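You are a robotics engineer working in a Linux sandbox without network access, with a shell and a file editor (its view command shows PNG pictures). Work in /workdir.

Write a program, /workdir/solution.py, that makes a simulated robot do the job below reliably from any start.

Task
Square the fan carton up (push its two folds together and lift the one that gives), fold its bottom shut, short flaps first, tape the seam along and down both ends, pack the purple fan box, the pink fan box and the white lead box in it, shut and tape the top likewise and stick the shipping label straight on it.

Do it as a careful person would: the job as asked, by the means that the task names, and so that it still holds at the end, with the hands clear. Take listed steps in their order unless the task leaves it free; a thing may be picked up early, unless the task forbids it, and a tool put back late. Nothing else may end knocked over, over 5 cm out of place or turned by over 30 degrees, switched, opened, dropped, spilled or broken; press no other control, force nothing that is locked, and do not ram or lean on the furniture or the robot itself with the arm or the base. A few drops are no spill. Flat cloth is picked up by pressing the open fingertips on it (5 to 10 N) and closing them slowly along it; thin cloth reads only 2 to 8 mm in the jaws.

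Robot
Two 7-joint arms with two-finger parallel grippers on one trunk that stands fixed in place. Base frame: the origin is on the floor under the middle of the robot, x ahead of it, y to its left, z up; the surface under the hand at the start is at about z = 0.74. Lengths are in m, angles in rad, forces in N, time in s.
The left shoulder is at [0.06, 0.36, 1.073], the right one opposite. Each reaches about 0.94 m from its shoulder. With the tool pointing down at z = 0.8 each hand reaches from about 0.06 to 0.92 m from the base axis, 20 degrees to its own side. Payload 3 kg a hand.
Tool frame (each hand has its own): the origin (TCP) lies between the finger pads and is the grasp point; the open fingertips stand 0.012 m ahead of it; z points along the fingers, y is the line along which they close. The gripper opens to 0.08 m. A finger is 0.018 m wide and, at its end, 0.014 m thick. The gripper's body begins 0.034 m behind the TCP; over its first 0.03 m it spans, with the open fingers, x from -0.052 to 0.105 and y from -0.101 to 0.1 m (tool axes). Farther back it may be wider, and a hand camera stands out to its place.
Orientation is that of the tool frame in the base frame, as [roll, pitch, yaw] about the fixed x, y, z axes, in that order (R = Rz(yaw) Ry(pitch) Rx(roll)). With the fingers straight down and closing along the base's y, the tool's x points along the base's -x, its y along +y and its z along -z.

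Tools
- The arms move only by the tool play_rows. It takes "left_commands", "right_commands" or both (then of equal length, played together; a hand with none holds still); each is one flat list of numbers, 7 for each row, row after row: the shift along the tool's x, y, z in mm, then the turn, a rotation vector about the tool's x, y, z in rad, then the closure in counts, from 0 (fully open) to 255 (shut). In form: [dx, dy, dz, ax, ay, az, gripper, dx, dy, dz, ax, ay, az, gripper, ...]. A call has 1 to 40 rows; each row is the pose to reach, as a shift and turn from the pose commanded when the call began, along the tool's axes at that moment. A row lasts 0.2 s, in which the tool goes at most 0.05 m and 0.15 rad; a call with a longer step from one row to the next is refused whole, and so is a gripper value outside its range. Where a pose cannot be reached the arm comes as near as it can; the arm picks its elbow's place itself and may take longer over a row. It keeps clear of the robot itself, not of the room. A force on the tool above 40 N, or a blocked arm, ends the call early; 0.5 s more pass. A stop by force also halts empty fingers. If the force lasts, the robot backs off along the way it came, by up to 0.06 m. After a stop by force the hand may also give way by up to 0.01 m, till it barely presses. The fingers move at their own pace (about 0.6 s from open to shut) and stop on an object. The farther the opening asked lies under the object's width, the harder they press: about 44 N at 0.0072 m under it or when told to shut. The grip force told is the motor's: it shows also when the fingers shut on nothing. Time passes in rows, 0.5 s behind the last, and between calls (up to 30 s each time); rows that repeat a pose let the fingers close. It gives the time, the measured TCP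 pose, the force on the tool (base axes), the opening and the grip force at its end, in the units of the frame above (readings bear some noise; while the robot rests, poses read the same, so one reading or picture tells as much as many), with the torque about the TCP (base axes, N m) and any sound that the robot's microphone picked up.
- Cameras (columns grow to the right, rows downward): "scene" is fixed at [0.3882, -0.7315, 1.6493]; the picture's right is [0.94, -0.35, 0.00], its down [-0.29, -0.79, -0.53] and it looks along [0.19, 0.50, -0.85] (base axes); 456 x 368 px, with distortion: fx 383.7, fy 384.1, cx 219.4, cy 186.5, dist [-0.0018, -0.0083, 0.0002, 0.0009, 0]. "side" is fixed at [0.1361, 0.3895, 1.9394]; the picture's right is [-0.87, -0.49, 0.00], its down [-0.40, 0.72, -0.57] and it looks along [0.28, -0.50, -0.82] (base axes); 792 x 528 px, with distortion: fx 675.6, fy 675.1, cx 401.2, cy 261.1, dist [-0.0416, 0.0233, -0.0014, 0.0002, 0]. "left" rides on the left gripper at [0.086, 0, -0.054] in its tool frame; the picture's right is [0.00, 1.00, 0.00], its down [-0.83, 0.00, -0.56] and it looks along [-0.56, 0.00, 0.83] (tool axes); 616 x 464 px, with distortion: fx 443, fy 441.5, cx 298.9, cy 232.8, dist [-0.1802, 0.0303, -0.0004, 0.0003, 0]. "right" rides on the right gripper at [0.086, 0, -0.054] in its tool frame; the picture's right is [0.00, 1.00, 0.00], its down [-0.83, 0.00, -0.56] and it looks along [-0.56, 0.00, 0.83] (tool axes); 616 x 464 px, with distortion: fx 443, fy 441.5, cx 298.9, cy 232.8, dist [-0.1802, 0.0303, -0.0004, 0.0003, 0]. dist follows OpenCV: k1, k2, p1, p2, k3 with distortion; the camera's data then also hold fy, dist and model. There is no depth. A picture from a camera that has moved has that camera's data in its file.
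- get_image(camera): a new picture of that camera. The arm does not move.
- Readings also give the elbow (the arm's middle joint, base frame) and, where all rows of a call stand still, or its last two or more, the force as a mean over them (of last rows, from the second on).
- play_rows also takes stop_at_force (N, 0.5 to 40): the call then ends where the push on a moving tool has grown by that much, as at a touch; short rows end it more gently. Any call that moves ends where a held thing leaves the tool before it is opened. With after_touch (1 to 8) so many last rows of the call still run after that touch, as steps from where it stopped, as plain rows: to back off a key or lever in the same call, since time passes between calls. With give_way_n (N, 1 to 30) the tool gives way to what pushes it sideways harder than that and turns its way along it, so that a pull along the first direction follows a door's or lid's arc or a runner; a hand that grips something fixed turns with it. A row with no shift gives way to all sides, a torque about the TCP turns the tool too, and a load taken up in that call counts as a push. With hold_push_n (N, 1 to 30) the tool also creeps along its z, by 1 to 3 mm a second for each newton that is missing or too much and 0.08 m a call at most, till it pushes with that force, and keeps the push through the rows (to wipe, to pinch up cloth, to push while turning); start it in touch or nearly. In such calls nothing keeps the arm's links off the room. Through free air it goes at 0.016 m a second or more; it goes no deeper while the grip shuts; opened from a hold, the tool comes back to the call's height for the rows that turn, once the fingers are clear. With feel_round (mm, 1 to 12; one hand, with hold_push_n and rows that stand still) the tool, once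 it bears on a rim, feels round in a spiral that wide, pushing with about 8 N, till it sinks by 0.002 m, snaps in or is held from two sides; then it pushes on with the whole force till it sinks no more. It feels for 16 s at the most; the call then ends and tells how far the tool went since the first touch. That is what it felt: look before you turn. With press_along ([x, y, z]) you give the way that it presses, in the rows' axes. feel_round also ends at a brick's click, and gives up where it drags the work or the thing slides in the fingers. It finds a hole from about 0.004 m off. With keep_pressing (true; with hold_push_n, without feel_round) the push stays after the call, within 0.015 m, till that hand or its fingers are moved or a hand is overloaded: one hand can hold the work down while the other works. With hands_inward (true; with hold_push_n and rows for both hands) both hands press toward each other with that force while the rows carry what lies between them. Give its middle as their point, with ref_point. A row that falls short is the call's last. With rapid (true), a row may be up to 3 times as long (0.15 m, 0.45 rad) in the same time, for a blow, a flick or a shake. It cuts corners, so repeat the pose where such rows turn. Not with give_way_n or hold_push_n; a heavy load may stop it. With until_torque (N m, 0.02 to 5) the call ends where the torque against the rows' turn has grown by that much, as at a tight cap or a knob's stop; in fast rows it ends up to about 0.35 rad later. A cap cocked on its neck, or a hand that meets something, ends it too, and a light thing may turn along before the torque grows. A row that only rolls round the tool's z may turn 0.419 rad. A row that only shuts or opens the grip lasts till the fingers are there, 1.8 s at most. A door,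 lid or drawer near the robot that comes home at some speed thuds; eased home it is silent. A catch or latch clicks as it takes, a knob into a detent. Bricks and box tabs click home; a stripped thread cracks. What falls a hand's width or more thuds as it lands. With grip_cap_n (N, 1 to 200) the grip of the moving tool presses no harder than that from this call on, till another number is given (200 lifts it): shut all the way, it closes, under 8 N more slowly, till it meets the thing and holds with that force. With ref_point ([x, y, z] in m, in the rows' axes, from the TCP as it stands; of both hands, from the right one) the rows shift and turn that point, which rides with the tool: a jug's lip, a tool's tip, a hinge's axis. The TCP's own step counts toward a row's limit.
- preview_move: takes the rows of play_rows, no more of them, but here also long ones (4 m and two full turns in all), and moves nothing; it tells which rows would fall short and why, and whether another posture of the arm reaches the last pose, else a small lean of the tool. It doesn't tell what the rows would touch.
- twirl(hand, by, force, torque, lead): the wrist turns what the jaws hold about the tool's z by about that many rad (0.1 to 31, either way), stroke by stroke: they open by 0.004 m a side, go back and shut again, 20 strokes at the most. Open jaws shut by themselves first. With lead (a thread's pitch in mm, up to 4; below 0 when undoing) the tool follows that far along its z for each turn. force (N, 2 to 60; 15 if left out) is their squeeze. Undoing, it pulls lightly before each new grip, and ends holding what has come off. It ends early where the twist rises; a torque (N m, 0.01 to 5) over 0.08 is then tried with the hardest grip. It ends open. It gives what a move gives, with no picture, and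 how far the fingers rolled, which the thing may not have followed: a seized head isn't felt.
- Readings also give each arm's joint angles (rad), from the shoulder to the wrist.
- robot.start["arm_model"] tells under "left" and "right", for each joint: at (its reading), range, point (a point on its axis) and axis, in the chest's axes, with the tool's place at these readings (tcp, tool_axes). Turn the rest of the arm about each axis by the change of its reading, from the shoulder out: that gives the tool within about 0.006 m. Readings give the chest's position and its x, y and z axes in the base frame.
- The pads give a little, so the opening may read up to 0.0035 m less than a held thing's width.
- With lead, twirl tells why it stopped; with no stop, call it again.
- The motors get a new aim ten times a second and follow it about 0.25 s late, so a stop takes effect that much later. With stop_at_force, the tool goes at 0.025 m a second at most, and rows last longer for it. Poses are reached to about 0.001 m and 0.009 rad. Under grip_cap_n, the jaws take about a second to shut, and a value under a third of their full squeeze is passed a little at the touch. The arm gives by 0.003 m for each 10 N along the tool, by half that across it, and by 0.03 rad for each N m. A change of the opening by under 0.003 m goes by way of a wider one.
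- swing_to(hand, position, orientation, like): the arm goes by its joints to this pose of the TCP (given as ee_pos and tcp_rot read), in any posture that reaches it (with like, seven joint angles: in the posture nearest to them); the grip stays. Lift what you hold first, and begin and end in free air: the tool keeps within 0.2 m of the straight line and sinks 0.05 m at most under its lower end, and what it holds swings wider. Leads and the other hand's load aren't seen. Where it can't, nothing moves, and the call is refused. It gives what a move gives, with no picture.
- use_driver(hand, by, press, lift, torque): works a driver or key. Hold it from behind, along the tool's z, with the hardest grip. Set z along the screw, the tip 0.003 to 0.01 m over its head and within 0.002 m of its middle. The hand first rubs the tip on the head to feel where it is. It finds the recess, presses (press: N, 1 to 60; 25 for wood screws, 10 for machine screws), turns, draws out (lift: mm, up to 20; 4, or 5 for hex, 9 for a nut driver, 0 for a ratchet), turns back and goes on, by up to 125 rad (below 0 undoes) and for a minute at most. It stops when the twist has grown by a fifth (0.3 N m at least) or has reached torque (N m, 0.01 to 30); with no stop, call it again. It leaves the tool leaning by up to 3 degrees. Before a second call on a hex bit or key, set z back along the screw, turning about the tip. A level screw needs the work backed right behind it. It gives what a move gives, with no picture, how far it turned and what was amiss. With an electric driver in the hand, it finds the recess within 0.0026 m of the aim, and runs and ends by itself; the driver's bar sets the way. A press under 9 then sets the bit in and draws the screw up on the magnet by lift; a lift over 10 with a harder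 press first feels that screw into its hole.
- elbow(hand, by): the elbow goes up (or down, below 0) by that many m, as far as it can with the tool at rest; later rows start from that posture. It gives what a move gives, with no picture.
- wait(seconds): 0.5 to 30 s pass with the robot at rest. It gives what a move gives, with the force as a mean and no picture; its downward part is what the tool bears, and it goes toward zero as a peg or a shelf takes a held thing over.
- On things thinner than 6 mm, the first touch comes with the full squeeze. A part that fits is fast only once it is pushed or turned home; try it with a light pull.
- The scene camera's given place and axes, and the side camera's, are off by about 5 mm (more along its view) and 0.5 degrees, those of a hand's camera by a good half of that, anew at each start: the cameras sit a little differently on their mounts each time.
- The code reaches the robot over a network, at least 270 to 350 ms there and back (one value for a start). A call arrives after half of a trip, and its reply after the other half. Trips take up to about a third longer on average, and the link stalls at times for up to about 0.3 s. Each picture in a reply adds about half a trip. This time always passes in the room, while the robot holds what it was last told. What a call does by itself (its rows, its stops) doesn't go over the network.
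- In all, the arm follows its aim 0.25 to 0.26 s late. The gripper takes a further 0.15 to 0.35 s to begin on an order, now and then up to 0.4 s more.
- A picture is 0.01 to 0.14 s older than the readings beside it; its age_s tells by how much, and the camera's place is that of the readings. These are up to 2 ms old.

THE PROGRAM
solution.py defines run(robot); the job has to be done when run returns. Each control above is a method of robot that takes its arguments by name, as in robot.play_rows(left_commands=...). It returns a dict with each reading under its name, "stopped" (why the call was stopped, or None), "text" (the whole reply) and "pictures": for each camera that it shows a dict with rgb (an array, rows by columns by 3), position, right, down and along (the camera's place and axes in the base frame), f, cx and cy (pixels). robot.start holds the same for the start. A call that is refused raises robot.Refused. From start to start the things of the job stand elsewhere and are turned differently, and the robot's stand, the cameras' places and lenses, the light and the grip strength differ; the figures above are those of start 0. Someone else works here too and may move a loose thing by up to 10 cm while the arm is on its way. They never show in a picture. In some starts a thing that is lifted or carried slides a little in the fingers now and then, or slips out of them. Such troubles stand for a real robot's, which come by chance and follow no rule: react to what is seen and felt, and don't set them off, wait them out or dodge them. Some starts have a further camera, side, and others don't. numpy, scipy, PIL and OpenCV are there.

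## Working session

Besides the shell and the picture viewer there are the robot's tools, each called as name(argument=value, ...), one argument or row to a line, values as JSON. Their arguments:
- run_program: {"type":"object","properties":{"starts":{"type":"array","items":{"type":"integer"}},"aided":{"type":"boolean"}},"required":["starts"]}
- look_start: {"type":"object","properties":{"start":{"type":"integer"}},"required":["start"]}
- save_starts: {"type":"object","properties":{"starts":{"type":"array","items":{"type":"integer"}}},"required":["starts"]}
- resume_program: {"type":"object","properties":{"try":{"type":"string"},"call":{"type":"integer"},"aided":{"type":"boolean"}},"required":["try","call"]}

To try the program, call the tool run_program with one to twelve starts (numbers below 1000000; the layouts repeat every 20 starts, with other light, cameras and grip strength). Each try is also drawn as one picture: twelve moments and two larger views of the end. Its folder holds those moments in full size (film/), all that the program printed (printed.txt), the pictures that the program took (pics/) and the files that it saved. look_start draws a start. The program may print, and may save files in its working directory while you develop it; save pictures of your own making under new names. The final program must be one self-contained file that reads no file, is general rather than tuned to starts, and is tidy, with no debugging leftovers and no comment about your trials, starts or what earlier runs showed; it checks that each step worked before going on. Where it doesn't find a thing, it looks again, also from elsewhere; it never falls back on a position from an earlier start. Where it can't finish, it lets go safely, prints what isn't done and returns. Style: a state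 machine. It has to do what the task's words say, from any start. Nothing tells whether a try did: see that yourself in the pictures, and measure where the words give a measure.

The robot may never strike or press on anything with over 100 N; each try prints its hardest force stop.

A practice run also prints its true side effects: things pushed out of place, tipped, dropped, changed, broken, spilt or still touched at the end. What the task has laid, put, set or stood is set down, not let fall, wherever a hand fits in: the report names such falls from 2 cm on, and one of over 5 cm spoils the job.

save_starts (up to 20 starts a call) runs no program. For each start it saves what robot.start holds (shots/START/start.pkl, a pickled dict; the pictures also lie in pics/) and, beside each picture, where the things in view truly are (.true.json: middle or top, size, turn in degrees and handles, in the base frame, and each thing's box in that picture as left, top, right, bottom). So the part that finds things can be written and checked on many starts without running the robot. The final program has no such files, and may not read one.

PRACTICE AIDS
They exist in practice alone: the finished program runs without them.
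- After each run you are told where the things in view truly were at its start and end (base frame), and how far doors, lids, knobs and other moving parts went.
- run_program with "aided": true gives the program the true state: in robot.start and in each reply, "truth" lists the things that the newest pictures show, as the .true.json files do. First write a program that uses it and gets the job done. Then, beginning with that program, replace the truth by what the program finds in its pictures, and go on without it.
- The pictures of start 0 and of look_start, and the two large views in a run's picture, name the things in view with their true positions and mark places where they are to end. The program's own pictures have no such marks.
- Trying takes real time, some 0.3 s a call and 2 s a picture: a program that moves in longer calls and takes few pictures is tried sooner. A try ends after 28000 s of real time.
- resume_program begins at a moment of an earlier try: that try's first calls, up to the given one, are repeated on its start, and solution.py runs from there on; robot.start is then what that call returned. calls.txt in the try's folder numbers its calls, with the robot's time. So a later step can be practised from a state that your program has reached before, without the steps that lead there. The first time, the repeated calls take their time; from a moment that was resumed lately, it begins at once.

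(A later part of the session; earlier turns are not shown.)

run_program(
  starts=[500,501,502,503,504,505,506,507,508,509,510,511],
)

```text
start 500: the program ran to its end; ended at 1283 s after 555 calls; force stops 0; side effects: none; picture: runs/067_start500/film.png
truly, at the start (base frame, m): fan carton middle [0.548, -0.27, 0.742], turned -90.0 degrees; purple fan box middle [0.485, -0.012, 0.778], turned -90.0 degrees; fan carton inside top [0.503, -0.27, 0.843], turned -90.0 degrees; pink fan box middle [0.553, 0.087, 0.778], turned 94.0 degrees; white lead box middle [0.498, -0.091, 0.76], turned -89.0 degrees; shipping label middle [0.668, -0.04, 0.815], turned -90.0 degrees; label feeder middle [0.694, -0.04, 0.777], turned -90.0 degrees; new impeller middle [0.523, 0.315, 0.752], turned -90.0 degrees; fan carton back bottom flap middle [0.447, -0.47, 0.753], turned to 0.0 degrees (shut 90.0, open 0.0); red scrap tray middle [0.648, 0.275, 0.755], turned -90.0 degrees; fan carton back wall middle [0.548, -0.47, 0.753], turned to 178.0 degrees (shut 90.0, open 0.0); fan carton left bottom flap middle [0.451, -0.25, 0.749], turned to 0.0 degrees (shut 90.0, open 0.0); fan carton front bottom flap middle [0.447, -0.27, 0.742], turned to 0.0 degrees (shut 90.0, open 0.0); fan carton right bottom flap middle [0.45, -0.49, 0.745], turned to -0.0 degrees (shut 90.0, open 0.0); fan carton left wall middle [0.548, -0.25, 0.749], turned to 2.0 degrees (shut 90.0, open 0.0); fan carton back top flap middle [0.649, -0.47, 0.753], turned to 0.0 degrees (shut 90.0, open 0.0)
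truly, at the end (base frame, m): fan carton middle [0.498, -0.168, 0.792], turned 17.0 degrees; purple fan box middle [0.612, -0.238, 0.785], turned 17.0 degrees; fan carton inside top [0.527, -0.265, 0.748], turned 17.0 degrees; pink fan box middle [0.446, -0.291, 0.785], turned 16.0 degrees; white lead box middle [0.529, -0.265, 0.763], turned 17.0 degrees; shipping label middle [0.508, -0.223, 0.845], turned -74.0 degrees; fan carton back top flap middle [0.544, -0.313, 0.843], turned to 89.7 degrees (shut 90.0, open 0.0); fan carton left top flap middle [0.46, -0.285, 0.839], turned to 89.9 degrees (shut 90.0, open 0.0); fan carton right top flap middle [0.597, -0.244, 0.839], turned to 89.9 degrees (shut 90.0, open 0.0); fan carton front top flap middle [0.513, -0.216, 0.843], turned to 90.1 degrees (shut 90.0, open 0.0); fan carton back wall middle [0.559, -0.362, 0.792], turned to 90.6 degrees (shut 90.0, open 0.0); fan carton left wall middle [0.412, -0.3, 0.792], turned to 89.4 degrees (shut 90.0, open 0.0)
truly, parts that move: fan carton back bottom flap turns from 90 (shut) to 0 (open) degrees: 0 at the start, -18.5 to 90.2 on the way, 90 at the end; fan carton back wall turns from 90 (shut) to 0 (open) degrees: 178 at the start, 45 to 178 on the way, 90.6 at the end; fan carton left bottom flap turns from 90 (shut) to 0 (open) degrees: 0 at the start, 0 to 97.2 on the way, 89.8 at the end; fan carton front bottom flap turns from 90 (shut) to 0 (open) degrees: 0 at the start, 0 to 90.2 on the way, 90 at the end; fan carton right bottom flap turns from 90 (shut) to 0 (open) degrees: -0 at the start, -0 to 96.3 on the way, 89.8 at the end; fan carton left wall turns from 90 (shut) to 0 (open) degrees: 2 at the start, 2 to 135 on the way, 89.4 at the end; fan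 carton back top flap turns from 90 (shut) to 0 (open) degrees: 0 at the start, -16.5 to 90.2 on the way, 89.7 at the end; fan carton left top flap turns from 90 (shut) to 0 (open) degrees: 0 at the start, 0 to 95.5 on the way, 89.9 at the end
survey
make_room
stand_up
check_standing
square
fold_short
fold_long
fetch_gun
start_tape
run_tape
end_tape
return_gun
check_tape
turn_over
check_turned
pack
check_box
pack
check_box
pack
  pack failed: not found: white
check_box
find_box
pack
  pack failed: not found: white
check_box
find_box
pack
check_box
square
fold_short
fold_long
fetch_gun
start_tape
run_tape
end_tape
return_gun
check_tape
face_feeder
label
press_label
check_label
All done.

start 501: the program ran to its end; ended at 1261 s after 533 calls; force stops 0; side effects: none; picture: runs/067_start501/film.png
truly, at the start (base frame, m): fan carton middle [0.39, -0.078, 0.742], turned -78.0 degrees; purple fan box middle [0.338, 0.208, 0.778], turned -99.0 degrees; fan carton inside top [0.346, -0.087, 0.844], turned -78.0 degrees; pink fan box middle [0.422, 0.315, 0.778], turned -102.0 degrees; white lead box middle [0.312, 0.112, 0.76], turned -103.0 degrees; shipping label middle [0.54, 0.139, 0.815], turned -84.0 degrees; leaflet middle [0.73, -0.244, 0.873], turned -87.0 degrees; fan carton back top flap middle [0.531, -0.252, 0.753], turned to 0.0 degrees (shut 90.0, open 0.0); label feeder middle [0.566, 0.142, 0.777], turned -84.0 degrees; fan carton back wall middle [0.432, -0.274, 0.753], turned to 178.0 degrees (shut 90.0, open 0.0); fan carton front top flap middle [0.489, -0.057, 0.742], turned to 0.0 degrees (shut 90.0, open 0.0); fan carton left top flap middle [0.481, -0.038, 0.749], turned to 0.0 degrees (shut 90.0, open 0.0);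 fan carton left wall middle [0.386, -0.058, 0.749], turned to 2.0 degrees (shut 90.0, open 0.0); red scrap tray middle [0.498, 0.475, 0.755], turned -90.0 degrees; fan carton back bottom flap middle [0.333, -0.295, 0.753], turned to 0.0 degrees (shut 90.0, open 0.0); new impeller middle [0.373, 0.515, 0.752], turned -90.0 degrees
truly, at the end (base frame, m): fan carton middle [0.411, -0.017, 0.792], turned 0.0 degrees; purple fan box middle [0.5, -0.121, 0.785], turned 177.0 degrees; fan carton inside top [0.41, -0.119, 0.748], turned 0.0 degrees; pink fan box middle [0.322, -0.118, 0.785], turned 0.0 degrees; white lead box middle [0.411, -0.118, 0.763], turned 180.0 degrees; shipping label middle [0.406, -0.071, 0.845], turned -92.0 degrees; fan carton back top flap middle [0.412, -0.17, 0.843], turned to 89.5 degrees (shut 90.0, open 0.0); fan carton front top flap middle [0.41, -0.068, 0.843], turned to 90.0 degrees (shut 90.0, open 0.0); fan carton left top flap middle [0.34, -0.118, 0.839], turned to 89.8 degrees (shut 90.0, open 0.0); fan carton right top flap middle [0.482, -0.12, 0.839], turned to 89.8 degrees (shut 90.0, open 0.0); fan carton back wall middle [0.412, -0.221, 0.792], turned to 90.6 degrees (shut 90.0, open 0.0); fan carton left wall middle [0.289, -0.119, 0.792], turned to 89.4 degrees (shut 90.0, open 0.0)
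truly, parts that move: fan carton back top flap turns from 90 (shut) to 0 (open) degrees: 0 at the start, -16.6 to 90.2 on the way, 89.5 at the end; fan carton back wall turns from 90 (shut) to 0 (open) degrees: 178 at the start, 45 to 178 on the way, 90.6 at the end; fan carton front top flap turns from 90 (shut) to 0 (open) degrees: 0 at the start, -0.5 to 90.2 on the way, 90 at the end; fan carton left top flap turns from 90 (shut) to 0 (open) degrees: 0 at the start, 0 to 96.9 on the way, 89.8 at the end; fan carton left wall turns from 90 (shut) to 0 (open) degrees: 2 at the start, 2 to 135 on the way, 89.4 at the end; fan carton back bottom flap turns from 90 (shut) to 0 (open) degrees: 0 at the start, -17.5 to 90.2 on the way, 90 at the end; fan carton right wall turns from 90 (shut) to 0 (open) degrees: 2 at the start, 2 to 135 on the way, 89.4 at the end; fan carton right top flap turns from 90 (shut) to 0 (open) degrees: -0 at the start, -0 to 95.7 on the way, 89.8 at the end
survey
make_room
stand_up
check_standing
square
fold_short
fold_long
fetch_gun
start_tape
run_tape
end_tape
return_gun
check_tape
turn_over
check_turned
pack
check_box
pack
check_box
pack
check_box
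square
fold_short
fold_long
fetch_gun
start_tape
run_tape
end_tape
return_gun
check_tape
face_feeder
label
press_label
check_label
All done.

start 502: the program ran to its end; ended at 1065 s after 460 calls; force stops 0; side effects: none; picture: runs/067_start502/film.png
truly, at the start (base frame, m): fan carton middle [0.561, -0.196, 0.742], turned -98.0 degrees; purple fan box middle [0.531, 0.086, 0.778], turned -91.0 degrees; fan carton inside top [0.517, -0.19, 0.843], turned -98.0 degrees; pink fan box middle [0.546, 0.26, 0.778], turned 10.0 degrees; white lead box middle [0.593, 0.004, 0.76], turned -83.0 degrees; shipping label middle [0.721, 0.049, 0.815], turned -94.0 degrees; fan carton left bottom flap middle [0.467, -0.162, 0.749], turned to 0.0 degrees (shut 90.0, open 0.0); fan carton front bottom flap middle [0.461, -0.182, 0.742], turned to 0.0 degrees (shut 90.0, open 0.0); fan carton left wall middle [0.564, -0.176, 0.749], turned to 2.0 degrees (shut 90.0, open 0.0); fan carton back bottom flap middle [0.432, -0.38, 0.753], turned to 0.0 degrees (shut 90.0, open 0.0); fan carton back wall middle [0.533, -0.394, 0.753], turned to 178.0 degrees (shut 90.0, open 0.0); fan carton right bottom flap middle [0.433, -0.4, 0.745], turned to -0.0 degrees (shut 90.0, open 0.0); fan carton right wall middle [0.53, -0.414, 0.745], turned to 2.0 degrees (shut 90.0, open 0.0); new impeller middle [0.573, 0.415, 0.752], turned -90.0 degrees; fan carton left top flap middle [0.66, -0.19, 0.749], turned to 0.0 degrees (shut 90.0, open 0.0); fan carton front top flap middle [0.661, -0.21, 0.742], turned to 0.0 degrees (shut 90.0, open 0.0)
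truly, at the end (base frame, m): fan carton middle [0.53, -0.123, 0.792], turned 0.0 degrees; purple fan box middle [0.51, 0.131, 0.778], turned -90.0 degrees; fan carton inside top [0.529, -0.225, 0.748], turned 0.0 degrees; pink fan box middle [0.546, 0.272, 0.778], turned 9.0 degrees; white lead box middle [0.593, 0.004, 0.76], turned -83.0 degrees; shipping label middle [0.721, 0.049, 0.815], turned -94.0 degrees; fan carton back top flap middle [0.534, -0.325, 0.894], turned to 1.4 degrees (shut 90.0, open 0.0); fan carton left top flap middle [0.41, -0.224, 0.89], turned to 0.0 degrees (shut 90.0, open 0.0); fan carton back wall middle [0.534, -0.326, 0.793], turned to 91.6 degrees (shut 90.0, open 0.0); fan carton right top flap middle [0.654, -0.225, 0.89], turned to -0.0 degrees (shut 90.0, open 0.0); new impeller middle [0.573, 0.415, 0.752], turned -90.0 degrees; broken impeller middle [0.493, 0.495, 0.752], turned -90.0 degrees
truly, parts that move: fan carton left bottom flap turns from 90 (shut) to 0 (open) degrees: 0 at the start, 0 to 96.3 on the way, 89.8 at the end; fan carton front bottom flap turns from 90 (shut) to 0 (open) degrees: 0 at the start, -0.5 to 90.2 on the way, 90 at the end; fan carton left wall turns from 90 (shut) to 0 (open) degrees: 2 at the start, 2 to 135 on the way, 88.4 at the end; fan carton back bottom flap turns from 90 (shut) to 0 (open) degrees: 0 at the start, -18.8 to 90.2 on the way, 89.8 at the end; fan carton back wall turns from 90 (shut) to 0 (open) degrees: 178 at the start, 45 to 178 on the way, 91.6 at the end; fan carton right bottom flap turns from 90 (shut) to 0 (open) degrees: -0 at the start, -0 to 95.2 on the way, 89.8 at the end; fan carton right wall turns from 90 (shut) to 0 (open) degrees: 2 at the start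, 2 to 135 on the way, 88.4 at the end; fan carton left top flap turns from 90 (shut) to 0 (open) degrees: 0 at the start, 0 to 0 on the way, 0 at the end
survey
make_room
stand_up
check_standing
square
fold_short
fold_long
fetch_gun
start_tape
run_tape
end_tape
return_gun
check_tape
turn_over
check_turned
pack
  pack failed: the purple box was missed
check_box
find_box
pack
  pack failed: the purple box was missed
check_box
find_box
pack
  pack failed: a move went wrong: stopped in row 3 (right hand): the held thing left the tool; the commanded pose is now the measured one
check_box
find_box
pack
  pack failed: a move went wrong: stopped in row 3 (right hand): the held thing left the tool; the commanded pose is now the measured one
check_box
find_box
pack
  pack failed: the purple box was missed
check_box
find_box
pack
  pack failed: a move went wrong: stopped in row 3 (right hand): the held thing left the tool; the commanded pose is now the measured one
check_box
find_box
pack
  pack failed: the purple box was missed
check_box
find_box
pack
  pack failed: a move went wrong: stopped in row 3 (right hand): the held thing left the tool; the commanded pose is now the measured one
check_box
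find_box
Not done: pack the purple box; pack the pink box; pack the white box; shut and tape the top; stick the label on.

start 503: the program ran to its end; ended at 1535 s after 662 calls; force stops 0; side effects: none; picture: runs/067_start503/film.png
truly, at the start (base frame, m): fan carton middle [0.481, -0.304, 0.742], turned -78.0 degrees; purple fan box middle [0.434, -0.041, 0.778], turned -99.0 degrees; fan carton inside top [0.438, -0.314, 0.843], turned -78.0 degrees; pink fan box middle [0.426, 0.122, 0.778], turned -111.0 degrees; white lead box middle [0.53, -0.129, 0.76], turned 94.0 degrees; shipping label middle [0.602, -0.013, 0.815], turned -91.0 degrees; fan carton left bottom flap middle [0.382, -0.306, 0.749], turned to 0.0 degrees (shut 90.0, open 0.0); fan carton left wall middle [0.477, -0.285, 0.749], turned to 2.0 degrees (shut 90.0, open 0.0); fan carton front bottom flap middle [0.382, -0.326, 0.742], turned to 0.0 degrees (shut 90.0, open 0.0); fan carton left top flap middle [0.572, -0.264, 0.749], turned to 0.0 degrees (shut 90.0, open 0.0); fan carton front top flap middle [0.58, -0.283, 0.742], turned to 0.0 degrees (shut 90.0, open 0.0); fan carton back bottom flap middle [0.425, -0.521, 0.753], turned to 0.0 degrees (shut 90.0, open 0.0); fan carton back wall middle [0.524, -0.5, 0.753], turned to 178.0 degrees (shut 90.0, open 0.0); fan carton back top flap middle [0.623, -0.478, 0.753], turned to 0.0 degrees (shut 90.0, open 0.0); label feeder middle [0.628, -0.014, 0.777], turned -91.0 degrees
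truly, at the end (base frame, m): fan carton middle [0.459, -0.108, 0.792], turned 0.0 degrees; purple fan box middle [0.545, -0.209, 0.785], turned -1.0 degrees; fan carton inside top [0.458, -0.21, 0.748], turned 0.0 degrees; pink fan box middle [0.368, -0.204, 0.785], turned 176.0 degrees; white lead box middle [0.457, -0.206, 0.763], turned 179.0 degrees; shipping label middle [0.45, -0.162, 0.846], turned -91.0 degrees; fan carton back top flap middle [0.455, -0.261, 0.844], turned to 88.8 degrees (shut 90.0, open 0.0); fan carton front top flap middle [0.458, -0.159, 0.843], turned to 90.0 degrees (shut 90.0, open 0.0); fan carton left top flap middle [0.385, -0.21, 0.839], turned to 89.8 degrees (shut 90.0, open 0.0); fan carton right top flap middle [0.528, -0.209, 0.839], turned to 89.8 degrees (shut 90.0, open 0.0); fan carton back wall middle [0.454, -0.312, 0.792], turned to 89.1 degrees (shut 90.0, open 0.0); fan carton left wall middle [0.335, -0.209, 0.792], turned to 90.9 degrees (shut 90.0, open 0.0)
truly, parts that move: fan carton left bottom flap turns from 90 (shut) to 0 (open) degrees: 0 at the start, 0 to 95.3 on the way, 89.8 at the end; fan carton left wall turns from 90 (shut) to 0 (open) degrees: 2 at the start, 2 to 135 on the way, 90.9 at the end; fan carton front bottom flap turns from 90 (shut) to 0 (open) degrees: 0 at the start, -0.3 to 90.2 on the way, 90 at the end; fan carton left top flap turns from 90 (shut) to 0 (open) degrees: 0 at the start, -0.1 to 97.6 on the way, 89.8 at the end; fan carton front top flap turns from 90 (shut) to 0 (open) degrees: 0 at the start, -0.6 to 90.2 on the way, 90 at the end; fan carton back bottom flap turns from 90 (shut) to 0 (open) degrees: 0 at the start, -17.4 to 90.2 on the way, 90 at the end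; fan carton back wall turns from 90 (shut) to 0 (open) degrees: 178 at the start, 45 to 178 on the way, 89.1 at the end; fan carton back top flap turns from 90 (shut) to 0 (open) degrees: 0 at the start, -18.9 to 90.2 on the way, 88.8 at the end
survey
make_room
stand_up
check_standing
square
fold_short
fold_long
fetch_gun
start_tape
run_tape
end_tape
return_gun
check_tape
turn_over
check_turned
pack
check_box
pack
check_box
pack
check_box
square
fold_short
fold_long
fetch_gun
start_tape
run_tape
end_tape
  end_tape failed: a move went wrong: leant on
  let_go failed: a move went wrong: leant on
  let_go failed: a move went wrong: leant on
recover_gun
check_tape
fetch_gun
  fetch_gun failed: a move went wrong: stopped in row 10 (right hand): the held thing left the tool; the commanded pose is now the measured one
recover_gun
check_tape
fetch_gun
start_tape
run_tape
end_tape
return_gun
check_tape
face_feeder
label
press_label
check_label
All done.

start 504: the program ran to its end; ended at 1220 s after 518 calls; force stops 0; side effects: none; picture: runs/067_start504/film.png
truly, at the start (base frame, m): purple fan box middle [0.404, 0.074, 0.778], turned -90.0 degrees; fan carton inside top [0.403, -0.12, 0.843], turned -90.0 degrees; pink fan box middle [0.361, 0.295, 0.778], turned -160.0 degrees; white lead box middle [0.529, 0.243, 0.76], turned -3.0 degrees; shipping label middle [0.568, 0.11, 0.815], turned -90.0 degrees; leaflet middle [0.787, -0.24, 0.873], turned -90.0 degrees; red scrap tray middle [0.548, 0.425, 0.755], turned -90.0 degrees; label feeder middle [0.594, 0.11, 0.777], turned -90.0 degrees; fan carton left top flap middle [0.545, -0.1, 0.749], turned to 0.0 degrees (shut 90.0, open 0.0); fan carton front top flap middle [0.549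, -0.12, 0.742], turned to 0.0 degrees (shut 90.0, open 0.0); fan carton back top flap middle [0.549, -0.32, 0.753], turned to 0.0 degrees (shut 90.0, open 0.0); leaflet middle [0.767, 0.59, 0.873], turned -90.0 degrees; new impeller middle [0.423, 0.465, 0.752], turned -90.0 degrees; fan carton left wall middle [0.448, -0.1, 0.749], turned to 2.0 degrees (shut 90.0, open 0.0); fan carton back wall middle [0.448, -0.32, 0.753], turned to 178.0 degrees (shut 90.0, open 0.0); neck fan body middle [0.522, 0.635, 0.769], turned -90.0 degrees
truly, at the end (base frame, m): fan carton middle [0.452, -0.023, 0.792], turned 0.0 degrees; purple fan box middle [0.544, -0.117, 0.785], turned -178.0 degrees; fan carton inside top [0.452, -0.124, 0.748], turned 0.0 degrees; pink fan box middle [0.367, -0.123, 0.785], turned -179.0 degrees; white lead box middle [0.455, -0.125, 0.763], turned 2.0 degrees; shipping label middle [0.447, -0.075, 0.845], turned -91.0 degrees; fan carton back top flap middle [0.458, -0.175, 0.843], turned to 89.6 degrees (shut 90.0, open 0.0); fan carton front top flap middle [0.452, -0.073, 0.843], turned to 90.0 degrees (shut 90.0, open 0.0); fan carton left top flap middle [0.384, -0.123, 0.839], turned to 89.8 degrees (shut 90.0, open 0.0); fan carton right top flap middle [0.526, -0.126, 0.839], turned to 89.8 degrees (shut 90.0, open 0.0); fan carton back wall middle [0.457, -0.226, 0.792], turned to 91.8 degrees (shut 90.0, open 0.0); fan carton left wall middle [0.333, -0.124, 0.792], turned to 88.2 degrees (shut 90.0, open 0.0)
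truly, parts that move: fan carton left top flap turns from 90 (shut) to 0 (open) degrees: 0 at the start, 0 to 96 on the way, 89.8 at the end; fan carton front top flap turns from 90 (shut) to 0 (open) degrees: 0 at the start, -0.8 to 90.2 on the way, 90 at the end; fan carton back top flap turns from 90 (shut) to 0 (open) degrees: 0 at the start, -16.7 to 90.2 on the way, 89.6 at the end; fan carton left wall turns from 90 (shut) to 0 (open) degrees: 2 at the start, 2 to 135 on the way, 88.2 at the end; fan carton back wall turns from 90 (shut) to 0 (open) degrees: 178 at the start, 45 to 178 on the way, 91.8 at the end; fan carton back bottom flap turns from 90 (shut) to 0 (open) degrees: 0 at the start, -17.2 to 90.2 on the way, 90 at the end; fan carton right wall turns from 90 (shut) to 0 (open) degrees: 2 at the start, 2 to 135 on the way, 88.2 at the end; fan carton right top flap turns from 90 (shut) to 0 (open) degrees: -0 at the start, -0 to 94.9 on the way, 89.8 at the end
survey
make_room
stand_up
check_standing
square
fold_short
fold_long
fetch_gun
start_tape
run_tape
end_tape
return_gun
check_tape
turn_over
check_turned
pack
check_box
pack
check_box
pack
check_box
square
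fold_short
fold_long
fetch_gun
start_tape
run_tape
end_tape
return_gun
check_tape
face_feeder
label
press_label
check_label
All done.

start 505: the program ran to its end; ended at 1251 s after 553 calls; force stops 0; side effects: none; picture: runs/067_start505/film.png
truly, at the start (base frame, m): fan carton middle [0.448, -0.17, 0.742], turned -90.0 degrees; purple fan box middle [0.385, 0.088, 0.778], turned -90.0 degrees; fan carton inside top [0.403, -0.17, 0.843], turned -90.0 degrees; pink fan box middle [0.342, 0.25, 0.778], turned -66.0 degrees; white lead box middle [0.398, 0.009, 0.76], turned -89.0 degrees; shipping label middle [0.568, 0.06, 0.815], turned -90.0 degrees; label feeder middle [0.594, 0.06, 0.777], turned -90.0 degrees; fan carton back wall middle [0.448, -0.37, 0.753], turned to 178.0 degrees (shut 90.0, open 0.0); fan carton back top flap middle [0.549, -0.37, 0.753], turned to 0.0 degrees (shut 90.0, open 0.0); fan carton left wall middle [0.448, -0.15, 0.749], turned to 2.0 degrees (shut 90.0, open 0.0); fan carton back bottom flap middle [0.347, -0.37, 0.753], turned to 0.0 degrees (shut 90.0, open 0.0); fan carton left top flap middle [0.545, -0.15, 0.749], turned to 0.0 degrees (shut 90.0, open 0.0); fan carton front top flap middle [0.549, -0.17, 0.742], turned to 0.0 degrees (shut 90.0, open 0.0); fan carton left bottom flap middle [0.351, -0.15, 0.749], turned to 0.0 degrees (shut 90.0, open 0.0); red scrap tray middle [0.548, 0.375, 0.755], turned -90.0 degrees; fan carton front bottom flap middle [0.347, -0.17, 0.742], turned to 0.0 degrees (shut 90.0, open 0.0)
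truly, at the end (base frame, m): fan carton middle [0.453, -0.063, 0.792], turned 0.0 degrees; purple fan box middle [0.545, -0.161, 0.785], turned -177.0 degrees; fan carton inside top [0.452, -0.165, 0.748], turned 0.0 degrees; pink fan box middle [0.367, -0.163, 0.785], turned 1.0 degrees; white lead box middle [0.455, -0.164, 0.763], turned 0.0 degrees; shipping label middle [0.445, -0.116, 0.845], turned -91.0 degrees; fan carton back top flap middle [0.457, -0.216, 0.843], turned to 89.6 degrees (shut 90.0, open 0.0); fan carton front top flap middle [0.453, -0.114, 0.843], turned to 90.1 degrees (shut 90.0, open 0.0); fan carton left top flap middle [0.384, -0.163, 0.839], turned to 89.8 degrees (shut 90.0, open 0.0); fan carton right top flap middle [0.526, -0.166, 0.839], turned to 89.9 degrees (shut 90.0, open 0.0); fan carton back wall middle [0.457, -0.267, 0.792], turned to 91.4 degrees (shut 90.0, open 0.0); fan carton left wall middle [0.333, -0.164, 0.792], turned to 88.6 degrees (shut 90.0, open 0.0)
truly, parts that move: fan carton back wall turns from 90 (shut) to 0 (open) degrees: 178 at the start, 45 to 178 on the way, 91.4 at the end; fan carton back top flap turns from 90 (shut) to 0 (open) degrees: 0 at the start, -17.2 to 90.2 on the way, 89.6 at the end; fan carton left wall turns from 90 (shut) to 0 (open) degrees: 2 at the start, 2 to 135 on the way, 88.6 at the end; fan carton back bottom flap turns from 90 (shut) to 0 (open) degrees: 0 at the start, -19.2 to 90.2 on the way, 90 at the end; fan carton left top flap turns from 90 (shut) to 0 (open) degrees: 0 at the start, -0.1 to 96.5 on the way, 89.8 at the end; fan carton front top flap turns from 90 (shut) to 0 (open) degrees: 0 at the start, -0.7 to 90.2 on the way, 90.1 at the end; fan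 carton left bottom flap turns from 90 (shut) to 0 (open) degrees: 0 at the start, 0 to 95 on the way, 89.8 at the end; fan carton front bottom flap turns from 90 (shut) to 0 (open) degrees: 0 at the start, -0.3 to 90.2 on the way, 90 at the end
survey
make_room
stand_up
check_standing
square
fold_short
fold_long
fetch_gun
start_tape
run_tape
end_tape
return_gun
check_tape
turn_over
check_turned
pack
check_box
pack
check_box
pack
check_box
square
fold_short
fold_long
fetch_gun
  fetch_gun failed: a move went wrong: stopped in row 10 (right hand): the held thing left the tool; the commanded pose is now the measured one
recover_gun
check_tape
fetch_gun
start_tape
run_tape
end_tape
return_gun
check_tape
face_feeder
label
press_label
check_label
All done.

start 506: the program ran to its end; ended at 1211 s after 513 calls; force stops 0; side effects: none; picture: runs/067_start506/film.png
truly, at the start (base frame, m): fan carton middle [0.466, -0.114, 0.742], turned -80.0 degrees; purple fan box middle [0.504, 0.168, 0.778], turned -97.0 degrees; fan carton inside top [0.422, -0.122, 0.843], turned -80.0 degrees; pink fan box middle [0.569, 0.271, 0.778], turned 77.0 degrees; white lead box middle [0.448, 0.082, 0.76], turned -79.0 degrees; shipping label middle [0.679, 0.138, 0.815], turned -103.0 degrees; fan carton left wall middle [0.462, -0.094, 0.749], turned to 2.0 degrees (shut 90.0, open 0.0); fan carton left top flap middle [0.558, -0.077, 0.749], turned to 0.0 degrees (shut 90.0, open 0.0); fan carton back wall middle [0.502, -0.31, 0.753], turned to 178.0 degrees (shut 90.0, open 0.0); fan carton front top flap middle [0.566, -0.096, 0.742], turned to 0.0 degrees (shut 90.0, open 0.0); fan carton back top flap middle [0.601, -0.292, 0.753], turned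 to 0.0 degrees (shut 90.0, open 0.0); red scrap tray middle [0.648, 0.425, 0.755], turned -90.0 degrees; fan carton left bottom flap middle [0.367, -0.111, 0.749], turned to 0.0 degrees (shut 90.0, open 0.0); new impeller middle [0.523, 0.465, 0.752], turned -90.0 degrees; fan carton front bottom flap middle [0.366, -0.132, 0.742], turned to 0.0 degrees (shut 90.0, open 0.0); fan carton back bottom flap middle [0.402, -0.328, 0.753], turned to 0.0 degrees (shut 90.0, open 0.0)
truly, at the end (base frame, m): fan carton middle [0.491, -0.051, 0.792], turned 22.0 degrees; purple fan box middle [0.611, -0.108, 0.785], turned 26.0 degrees; fan carton inside top [0.528, -0.146, 0.748], turned 22.0 degrees; pink fan box middle [0.448, -0.177, 0.785], turned -157.0 degrees; white lead box middle [0.53, -0.143, 0.763], turned 23.0 degrees; shipping label middle [0.508, -0.103, 0.845], turned -69.0 degrees; fan carton front top flap middle [0.509, -0.099, 0.843], turned to 90.1 degrees (shut 90.0, open 0.0); fan carton back top flap middle [0.553, -0.191, 0.843], turned to 89.6 degrees (shut 90.0, open 0.0); fan carton left top flap middle [0.464, -0.17, 0.839], turned to 89.8 degrees (shut 90.0, open 0.0); fan carton right top flap middle [0.598, -0.12, 0.839], turned to 89.9 degrees (shut 90.0, open 0.0); fan carton back wall middle [0.571, -0.238, 0.792], turned to 91.8 degrees (shut 90.0, open 0.0); fan carton left wall middle [0.418, -0.19, 0.792], turned to 88.2 degrees (shut 90.0, open 0.0)
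truly, parts that move: fan carton left wall turns from 90 (shut) to 0 (open) degrees: 2 at the start, 2 to 135 on the way, 88.2 at the end; fan carton left top flap turns from 90 (shut) to 0 (open) degrees: 0 at the start, 0 to 94.7 on the way, 89.8 at the end; fan carton back wall turns from 90 (shut) to 0 (open) degrees: 178 at the start, 45 to 178 on the way, 91.8 at the end; fan carton front top flap turns from 90 (shut) to 0 (open) degrees: 0 at the start, -0.9 to 90.2 on the way, 90.1 at the end; fan carton back top flap turns from 90 (shut) to 0 (open) degrees: 0 at the start, -17.8 to 90.2 on the way, 89.6 at the end; fan carton left bottom flap turns from 90 (shut) to 0 (open) degrees: 0 at the start, 0 to 98.2 on the way, 89.8 at the end; fan carton front bottom flap turns from 90 (shut) to 0 (open) degrees: 0 at the start, -0.3 to 90.2 on the way, 90 at the end; fan carton back bottom flap turns from 90 (shut) to 0 (open) degrees: 0 at the start, -16.8 to 90.2 on the way, 90 at the end
survey
make_room
stand_up
check_standing
square
fold_short
fold_long
fetch_gun
start_tape
run_tape
end_tape
return_gun
check_tape
turn_over
check_turned
pack
check_box
pack
check_box
pack
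check_box
square
fold_short
fold_long
fetch_gun
start_tape
run_tape
end_tape
return_gun
check_tape
face_feeder
label
press_label
check_label
All done.

start 507: the program ran to its end; ended at 1223 s after 511 calls; force stops 0; side effects: none; picture: runs/067_start507/film.png
truly, at the start (base frame, m): fan carton middle [0.448, -0.07, 0.742], turned -90.0 degrees; purple fan box middle [0.385, 0.188, 0.778], turned -90.0 degrees; fan carton inside top [0.403, -0.07, 0.843], turned -90.0 degrees; pink fan box middle [0.343, 0.3, 0.778], turned -71.0 degrees; white lead box middle [0.398, 0.109, 0.76], turned -89.0 degrees; shipping label middle [0.568, 0.16, 0.815], turned -90.0 degrees; leaflet middle [0.787, -0.19, 0.873], turned -90.0 degrees; label feeder middle [0.594, 0.16, 0.777], turned -90.0 degrees; fan carton left top flap middle [0.545, -0.05, 0.749], turned to 0.0 degrees (shut 90.0, open 0.0); fan carton front top flap middle [0.549, -0.07, 0.742], turned to 0.0 degrees (shut 90.0, open 0.0); fan carton back top flap middle [0.549, -0.27, 0.753], turned to 0.0 degrees (shut 90.0, open 0.0); red scrap tray middle [0.548, 0.475, 0.755], turned -90.0 degrees; fan carton right top flap middle [0.545, -0.29, 0.745], turned to -0.0 degrees (shut 90.0, open 0.0); fan carton left wall middle [0.448, -0.05, 0.749], turned to 2.0 degrees (shut 90.0, open 0.0); fan carton back wall middle [0.448, -0.27, 0.753], turned to 178.0 degrees (shut 90.0, open 0.0)
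truly, at the end (base frame, m): fan carton middle [0.456, -0.018, 0.792], turned 0.0 degrees; purple fan box middle [0.55, -0.12, 0.785], turned 0.0 degrees; fan carton inside top [0.456, -0.119, 0.748], turned 0.0 degrees; pink fan box middle [0.371, -0.119, 0.785], turned 3.0 degrees; white lead box middle [0.458, -0.116, 0.765], turned 1.0 degrees; shipping label middle [0.452, -0.07, 0.845], turned -91.0 degrees; fan carton back top flap middle [0.462, -0.17, 0.843], turned to 89.6 degrees (shut 90.0, open 0.0); fan carton front top flap middle [0.456, -0.068, 0.843], turned to 90.0 degrees (shut 90.0, open 0.0); fan carton left top flap middle [0.388, -0.118, 0.839], turned to 89.8 degrees (shut 90.0, open 0.0); fan carton right top flap middle [0.53, -0.121, 0.839], turned to 89.8 degrees (shut 90.0, open 0.0); fan carton back wall middle [0.461, -0.221, 0.792], turned to 91.8 degrees (shut 90.0, open 0.0); fan carton left wall middle [0.337, -0.119, 0.792], turned to 88.2 degrees (shut 90.0, open 0.0)
truly, parts that move: fan carton left top flap turns from 90 (shut) to 0 (open) degrees: 0 at the start, 0 to 95 on the way, 89.8 at the end; fan carton front top flap turns from 90 (shut) to 0 (open) degrees: 0 at the start, -0.8 to 90.2 on the way, 90 at the end; fan carton back top flap turns from 90 (shut) to 0 (open) degrees: 0 at the start, -18.3 to 90.2 on the way, 89.6 at the end; fan carton right top flap turns from 90 (shut) to 0 (open) degrees: -0 at the start, -0.8 to 96 on the way, 89.8 at the end; fan carton left wall turns from 90 (shut) to 0 (open) degrees: 2 at the start, 2 to 135 on the way, 88.2 at the end; fan carton back wall turns from 90 (shut) to 0 (open) degrees: 178 at the start, 45 to 178 on the way, 91.8 at the end; fan carton right wall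 turns from 90 (shut) to 0 (open) degrees: 2 at the start, 2 to 135 on the way, 88.2 at the end; fan carton right bottom flap turns from 90 (shut) to 0 (open) degrees: -0 at the start, -0 to 95.9 on the way, 89.8 at the end
survey
make_room
stand_up
check_standing
square
fold_short
fold_long
fetch_gun
start_tape
run_tape
end_tape
return_gun
check_tape
turn_over
check_turned
pack
check_box
pack
check_box
pack
check_box
square
fold_short
fold_long
fetch_gun
start_tape
run_tape
end_tape
return_gun
check_tape
face_feeder
label
press_label
check_label
All done.

start 508: the program ran to its end; ended at 1264 s after 544 calls; force stops 0; side effects: none; picture: runs/067_start508/film.png
truly, at the start (base frame, m): fan carton middle [0.419, -0.13, 0.742], turned -81.0 degrees; purple fan box middle [0.369, 0.127, 0.778], turned -91.0 degrees; fan carton inside top [0.375, -0.137, 0.843], turned -81.0 degrees; pink fan box middle [0.464, 0.256, 0.778], turned 61.0 degrees; white lead box middle [0.411, 0.046, 0.76], turned -81.0 degrees; shipping label middle [0.631, 0.094, 0.815], turned -115.0 degrees; label feeder middle [0.654, 0.083, 0.777], turned -115.0 degrees; leaflet middle [0.806, -0.284, 0.873], turned -90.0 degrees; fan carton back top flap middle [0.549, -0.313, 0.753], turned to 0.0 degrees (shut 90.0, open 0.0); red scrap tray middle [0.548, 0.425, 0.755], turned -90.0 degrees; fan carton front top flap middle [0.519, -0.115, 0.742], turned to 0.0 degrees (shut 90.0, open 0.0); fan carton left top flap middle [0.512, -0.096, 0.749], turned to 0.0 degrees (shut 90.0, open 0.0); fan carton back wall middle [0.449, -0.328, 0.753], turned to 178.0 degrees (shut 90.0, open 0.0); fan carton left wall middle [0.416, -0.111, 0.749], turned to 2.0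 degrees (shut 90.0, open 0.0)
truly, at the end (base frame, m): fan carton middle [0.455, -0.017, 0.792], turned 0.0 degrees; purple fan box middle [0.547, -0.119, 0.785], turned 1.0 degrees; fan carton inside top [0.455, -0.119, 0.748], turned 0.0 degrees; pink fan box middle [0.369, -0.12, 0.785], turned 4.0 degrees; white lead box middle [0.456, -0.118, 0.765], turned 1.0 degrees; shipping label middle [0.452, -0.07, 0.845], turned -91.0 degrees; fan carton back top flap middle [0.458, -0.17, 0.843], turned to 89.7 degrees (shut 90.0, open 0.0); fan carton front top flap middle [0.455, -0.068, 0.843], turned to 90.0 degrees (shut 90.0, open 0.0); fan carton left top flap middle [0.386, -0.118, 0.839], turned to 89.8 degrees (shut 90.0, open 0.0); fan carton right top flap middle [0.528, -0.12, 0.839], turned to 89.8 degrees (shut 90.0, open 0.0); fan carton back wall middle [0.458, -0.221, 0.792], turned to 91.1 degrees (shut 90.0, open 0.0); fan carton left wall middle [0.335, -0.119, 0.792], turned to 88.9 degrees (shut 90.0, open 0.0)
truly, parts that move: fan carton back top flap turns from 90 (shut) to 0 (open) degrees: 0 at the start, -18.6 to 90.2 on the way, 89.7 at the end; fan carton front top flap turns from 90 (shut) to 0 (open) degrees: 0 at the start, -0.5 to 90.2 on the way, 90 at the end; fan carton left top flap turns from 90 (shut) to 0 (open) degrees: 0 at the start, 0 to 95.4 on the way, 89.8 at the end; fan carton back wall turns from 90 (shut) to 0 (open) degrees: 178 at the start, 45 to 178 on the way, 91.1 at the end; fan carton left wall turns from 90 (shut) to 0 (open) degrees: 2 at the start, 2 to 135 on the way, 88.9 at the end; fan carton right bottom flap turns from 90 (shut) to 0 (open) degrees: -0 at the start, -0 to 95.2 on the way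, 89.8 at the end; fan carton back bottom flap turns from 90 (shut) to 0 (open) degrees: 0 at the start, -17.8 to 90.2 on the way, 90 at the end; fan carton right wall turns from 90 (shut) to 0 (open) degrees: 2 at the start, 2 to 135 on the way, 88.9 at the end
survey
make_room
stand_up
check_standing
square
fold_short
fold_long
fetch_gun
start_tape
run_tape
end_tape
return_gun
check_tape
turn_over
check_turned
pack
check_box
pack
check_box
pack
check_box
square
fold_short
fold_long
fetch_gun
start_tape
run_tape
end_tape
return_gun
check_tape
face_feeder
label
press_label
check_label
All done.

start 509: the program ran to its end; ended at 1155 s after 490 calls; force stops 0; side effects: none; picture: runs/067_start509/film.png
truly, at the start (base frame, m): fan carton middle [0.487, -0.208, 0.742], turned -88.0 degrees; purple fan box middle [0.495, 0.035, 0.778], turned -87.0 degrees; fan carton inside top [0.442, -0.21, 0.843], turned -88.0 degrees; pink fan box middle [0.57, 0.172, 0.778], turned -108.0 degrees; white lead box middle [0.435, -0.042, 0.76], turned -85.0 degrees; shipping label middle [0.662, 0.004, 0.815], turned -89.0 degrees; label feeder middle [0.688, 0.005, 0.777], turned -89.0 degrees; fan carton back wall middle [0.494, -0.408, 0.753], turned to 178.0 degrees (shut 90.0, open 0.0); fan carton back top flap middle [0.595, -0.404, 0.753], turned to 0.0 degrees (shut 90.0, open 0.0); fan carton back bottom flap middle [0.393, -0.412, 0.753], turned to 0.0 degrees (shut 90.0, open 0.0); fan carton right bottom flap middle [0.398, -0.432, 0.745], turned to -0.0 degrees (shut 90.0, open 0.0); fan carton left wall middle [0.486, -0.188, 0.749], turned to 2.0 degrees (shut 90.0, open 0.0); fan carton front top flap middle [0.588, -0.205,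 0.742], turned to 0.0 degrees (shut 90.0, open 0.0); fan carton left top flap middle [0.584, -0.185, 0.749], turned to 0.0 degrees (shut 90.0, open 0.0); red scrap tray middle [0.648, 0.325, 0.755], turned -90.0 degrees; fan carton left bottom flap middle [0.389, -0.192, 0.749], turned to 0.0 degrees (shut 90.0, open 0.0)
truly, at the end (base frame, m): fan carton middle [0.492, -0.132, 0.792], turned 19.0 degrees; purple fan box middle [0.615, -0.201, 0.785], turned 19.0 degrees; fan carton inside top [0.525, -0.229, 0.748], turned 19.0 degrees; pink fan box middle [0.446, -0.258, 0.785], turned -160.0 degrees; white lead box middle [0.527, -0.228, 0.765], turned 21.0 degrees; shipping label middle [0.505, -0.185, 0.845], turned -71.0 degrees; fan carton back top flap middle [0.547, -0.275, 0.843], turned to 89.6 degrees (shut 90.0, open 0.0); fan carton left top flap middle [0.46, -0.249, 0.839], turned to 89.9 degrees (shut 90.0, open 0.0); fan carton front top flap middle [0.509, -0.18, 0.843], turned to 90.1 degrees (shut 90.0, open 0.0); fan carton right top flap middle [0.596, -0.206, 0.839], turned to 89.9 degrees (shut 90.0, open 0.0); fan carton back wall middle [0.563, -0.323, 0.792], turned to 91.8 degrees (shut 90.0, open 0.0); fan carton left wall middle [0.413, -0.267, 0.792], turned to 88.2 degrees (shut 90.0, open 0.0)
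truly, parts that move: fan carton back wall turns from 90 (shut) to 0 (open) degrees: 178 at the start, 45 to 178 on the way, 91.8 at the end; fan carton back top flap turns from 90 (shut) to 0 (open) degrees: 0 at the start, -18.4 to 90.2 on the way, 89.6 at the end; fan carton back bottom flap turns from 90 (shut) to 0 (open) degrees: 0 at the start, -16.3 to 90.2 on the way, 90 at the end; fan carton right bottom flap turns from 90 (shut) to 0 (open) degrees: -0 at the start, -0 to 95.1 on the way, 89.8 at the end; fan carton left wall turns from 90 (shut) to 0 (open) degrees: 2 at the start, 2 to 135 on the way, 88.2 at the end; fan carton front top flap turns from 90 (shut) to 0 (open) degrees: 0 at the start, -0.3 to 90.2 on the way, 90.1 at the end; fan carton left top flap turns from 90 (shut) to 0 (open) degrees: 0 at the start, 0 to 95.2 on the way, 89.9 at the end; fan carton left bottom flap turns from 90 (shut) to 0 (open) degrees: 0 at the start, 0 to 96.1 on the way, 89.8 at the end
survey
make_room
stand_up
check_standing
square
fold_short
fold_long
fetch_gun
start_tape
run_tape
end_tape
return_gun
check_tape
turn_over
check_turned
pack
check_box
pack
check_box
pack
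check_box
square
fold_short
fold_long
fetch_gun
start_tape
run_tape
end_tape
return_gun
check_tape
face_feeder
label
press_label
check_label
All done.

start 510: the program ran to its end; ended at 1384 s after 591 calls; force stops 0; side effects: none; picture: runs/067_start510/film.png
truly, at the start (base frame, m): fan carton middle [0.502, -0.131, 0.742], turned -81.0 degrees; purple fan box middle [0.472, 0.169, 0.778], turned -99.0 degrees; fan carton inside top [0.458, -0.138, 0.843], turned -81.0 degrees; pink fan box middle [0.513, 0.273, 0.778], turned -79.0 degrees; white lead box middle [0.578, 0.066, 0.76], turned -109.0 degrees; shipping label middle [0.693, 0.102, 0.815], turned -78.0 degrees; leaflet middle [0.845, -0.263, 0.873], turned -91.0 degrees; fan carton back top flap middle [0.633, -0.313, 0.753], turned to 0.0 degrees (shut 90.0, open 0.0); fan carton left top flap middle [0.595, -0.097, 0.749], turned to 0.0 degrees (shut 90.0, open 0.0); fan carton front top flap middle [0.602, -0.116, 0.742], turned to 0.0 degrees (shut 90.0, open 0.0); fan carton back wall middle [0.532, -0.329, 0.753], turned to 178.0 degrees (shut 90.0, open 0.0); fan carton left wall middle [0.499, -0.111, 0.749], turned to 2.0 degrees (shut 90.0, open 0.0); label feeder middle [0.719, 0.107, 0.777], turned -78.0 degrees; new impeller middle [0.523, 0.465, 0.752], turned -90.0 degrees; red scrap tray middle [0.648, 0.425, 0.755], turned -90.0 degrees; fan carton back bottom flap middle [0.432, -0.344, 0.753], turned to 0.0 degrees (shut 90.0, open 0.0)
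truly, at the end (base frame, m): fan carton middle [0.49, -0.051, 0.792], turned 23.0 degrees; purple fan box middle [0.612, -0.104, 0.785], turned -156.0 degrees; fan carton inside top [0.529, -0.145, 0.748], turned 23.0 degrees; pink fan box middle [0.448, -0.175, 0.785], turned 21.0 degrees; white lead box middle [0.531, -0.142, 0.763], turned 24.0 degrees; shipping label middle [0.506, -0.101, 0.845], turned -66.0 degrees; fan carton front top flap middle [0.509, -0.098, 0.843], turned to 90.0 degrees (shut 90.0, open 0.0); fan carton back top flap middle [0.553, -0.19, 0.843], turned to 89.6 degrees (shut 90.0, open 0.0); fan carton left top flap middle [0.465, -0.17, 0.839], turned to 89.8 degrees (shut 90.0, open 0.0); fan carton right top flap middle [0.598, -0.118, 0.839], turned to 89.8 degrees (shut 90.0, open 0.0); fan carton back wall middle [0.573, -0.237, 0.792], turned to 91.6 degrees (shut 90.0, open 0.0); fan carton left wall middle [0.419, -0.191, 0.792], turned to 88.4 degrees (shut 90.0, open 0.0)
truly, parts that move: fan carton back top flap turns from 90 (shut) to 0 (open) degrees: 0 at the start, -17.7 to 90.2 on the way, 89.6 at the end; fan carton left top flap turns from 90 (shut) to 0 (open) degrees: 0 at the start, 0 to 95.7 on the way, 89.8 at the end; fan carton front top flap turns from 90 (shut) to 0 (open) degrees: 0 at the start, -1.3 to 90.2 on the way, 90 at the end; fan carton back wall turns from 90 (shut) to 0 (open) degrees: 178 at the start, 45 to 178 on the way, 91.6 at the end; fan carton left wall turns from 90 (shut) to 0 (open) degrees: 2 at the start, 2 to 135 on the way, 88.4 at the end; fan carton back bottom flap turns from 90 (shut) to 0 (open) degrees: 0 at the start, -17.8 to 90.2 on the way, 90 at the end; fan carton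 right bottom flap turns from 90 (shut) to 0 (open) degrees: -0 at the start, -0 to 94.4 on the way, 89.8 at the end; fan carton right wall turns from 90 (shut) to 0 (open) degrees: 2 at the start, 2 to 135 on the way, 88.4 at the end
survey
make_room
stand_up
check_standing
square
fold_short
fold_long
fetch_gun
start_tape
run_tape
end_tape
return_gun
check_tape
turn_over
check_turned
pack
check_box
pack
  pack failed: a move went wrong: stopped in row 16 (left hand): the held thing left the tool; the commanded pose is now the measured one
check_box
find_box
pack
check_box
pack
  pack failed: the white box is no longer within easy reach
check_box
find_box
pack
check_box
square
fold_short
fold_long
fetch_gun
start_tape
run_tape
end_tape
return_gun
check_tape
face_feeder
label
press_label
check_label
All done.

start 511: the program ran to its end; ended at 1152 s after 491 calls; force stops 0; side effects: none; picture: runs/067_start511/film.png
truly, at the start (base frame, m): fan carton middle [0.496, -0.134, 0.742], turned -73.0 degrees; purple fan box middle [0.485, 0.164, 0.778], turned 102.0 degrees; fan carton inside top [0.454, -0.147, 0.843], turned -73.0 degrees; pink fan box middle [0.56, 0.289, 0.778], turned 89.0 degrees; white lead box middle [0.457, 0.057, 0.76], turned -85.0 degrees; shipping label middle [0.693, 0.118, 0.815], turned -127.0 degrees; fan carton back top flap middle [0.651, -0.297, 0.753], turned to 0.0 degrees (shut 90.0, open 0.0); fan carton back wall middle [0.554, -0.326, 0.753], turned to 178.0 degrees (shut 90.0, open 0.0); fan carton front top flap middle [0.594, -0.105, 0.742], turned to 0.0 degrees (shut 90.0, open 0.0); leaflet middle [0.889, -0.274, 0.873], turned -94.0 degrees; fan carton left top flap middle [0.584, -0.087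, 0.749], turned to 0.0 degrees (shut 90.0, open 0.0); fan carton back bottom flap middle [0.457, -0.355, 0.753], turned to 0.0 degrees (shut 90.0, open 0.0); fan carton left wall middle [0.491, -0.115, 0.749], turned to 2.0 degrees (shut 90.0, open 0.0); fan carton right bottom flap middle [0.466, -0.373, 0.745], turned to -0.0 degrees (shut 90.0, open 0.0); label feeder middle [0.714, 0.102, 0.777], turned -127.0 degrees; fan carton front bottom flap middle [0.399, -0.163, 0.742], turned to 0.0 degrees (shut 90.0, open 0.0)
truly, at the end (base frame, m): fan carton middle [0.494, -0.051, 0.792], turned 21.0 degrees; purple fan box middle [0.616, -0.105, 0.785], turned -156.0 degrees; fan carton inside top [0.531, -0.146, 0.748], turned 21.0 degrees; pink fan box middle [0.452, -0.176, 0.785], turned -158.0 degrees; white lead box middle [0.533, -0.144, 0.763], turned 23.0 degrees; shipping label middle [0.512, -0.103, 0.845], turned -70.0 degrees; fan carton back top flap middle [0.555, -0.191, 0.843], turned to 89.6 degrees (shut 90.0, open 0.0); fan carton front top flap middle [0.513, -0.098, 0.843], turned to 90.1 degrees (shut 90.0, open 0.0); fan carton left top flap middle [0.467, -0.169, 0.839], turned to 89.8 degrees (shut 90.0, open 0.0); fan carton right top flap middle [0.601, -0.121, 0.839], turned to 89.8 degrees (shut 90.0, open 0.0); fan carton back wall middle [0.573, -0.239, 0.792], turned to 91.9 degrees (shut 90.0, open 0.0); fan carton left wall middle [0.42, -0.189, 0.792], turned to 88.1 degrees (shut 90.0, open 0.0)
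truly, parts that move: fan carton back top flap turns from 90 (shut) to 0 (open) degrees: 0 at the start, -17.6 to 90.2 on the way, 89.6 at the end; fan carton back wall turns from 90 (shut) to 0 (open) degrees: 178 at the start, 45 to 178 on the way, 91.9 at the end; fan carton front top flap turns from 90 (shut) to 0 (open) degrees: 0 at the start, -1.1 to 90.2 on the way, 90.1 at the end; fan carton left top flap turns from 90 (shut) to 0 (open) degrees: 0 at the start, 0 to 94.7 on the way, 89.8 at the end; fan carton back bottom flap turns from 90 (shut) to 0 (open) degrees: 0 at the start, -17.1 to 90.2 on the way, 90 at the end; fan carton left wall turns from 90 (shut) to 0 (open) degrees: 2 at the start, 2 to 135 on the way, 88.1 at the end; fan carton right bottom flap turns from 90 (shut) to 0 (open) degrees: -0 at the start, -0 to 94.5 on the way, 89.8 at the end; fan carton front bottom flap turns from 90 (shut) to 0 (open) degrees: 0 at the start, -0.3 to 90.2 on the way, 90 at the end
survey
make_room
stand_up
check_standing
square
fold_short
fold_long
fetch_gun
start_tape
run_tape
end_tape
return_gun
check_tape
turn_over
check_turned
pack
check_box
pack
check_box
pack
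check_box
square
fold_short
fold_long
fetch_gun
start_tape
run_tape
end_tape
return_gun
check_tape
face_feeder
label
press_label
check_label
All done.
```

```bash
cd /workdir && ls runs/067_start502; sed -n 205,250p runs/067_start502/calls.txt | cut -c1-230; ls runs/067_start502/pics | grep png | sed -n 38,70p | tr '\n' ' '
```

```text
calls.txt
film
film.png
pics
printed.txt
solution.py
205 479.6 s play_rows
206 481.2 s play_rows
207 484.9 s play_rows
208 487.4 s play_rows
209 492.6 s swing_to
210 496.6 s swing_to
211 499.9 s play_rows
212 500.2 s get_image
213 500.7 s get_image
214 505.3 s play_rows
215 507.5 s swing_to
216 510.5 s play_rows
217 512.2 s play_rows
218 515.5 s swing_to
219 519.7 s play_rows
220 520.0 s get_image
221 522.8 s play_rows
222 523.1 s get_image
223 525.3 s play_rows
224 529.1 s play_rows
225 530.4 s swing_to
226 534.6 s play_rows
227 535.0 s get_image
228 539.2 s play_rows
229 540.4 s swing_to
230 544.9 s play_rows
231 545.2 s get_image
232 548.0 s play_rows
233 548.3 s get_image
234 551.2 s play_rows
235 557.5 s play_rows
236 560.6 s play_rows
237 562.3 s play_rows
238 565.1 s play_rows
239 569.2 s play_rows
240 570.2 s play_rows
241 573.5 s swing_to
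242 575.7 s swing_to
243 578.9 s play_rows
244 579.3 s get_image
245 579.8 s get_image
246 582.3 s play_rows
247 585.4 s swing_to
248 587.5 s play_rows
249 590.3 s play_rows
250 592.7 s swing_to
304_right.png 306_right.png 318_left.png 319_right.png 326_left.png 334_right.png 336_right.png 350_left.png 351_right.png 358_left.png 366_right.png 368_right.png 381_left.png 382_right.png 390_left.png 397_right.png 399_right.png 411_left.png 412_right.png 419_left.png 427_right.png 429_right.png 442_left.png 443_right.png 451_left.png 458_right.png 460_right.png 472_left.png 473_right.png 480_left.png 487_right.png 489_right.png 503_left.png 
```

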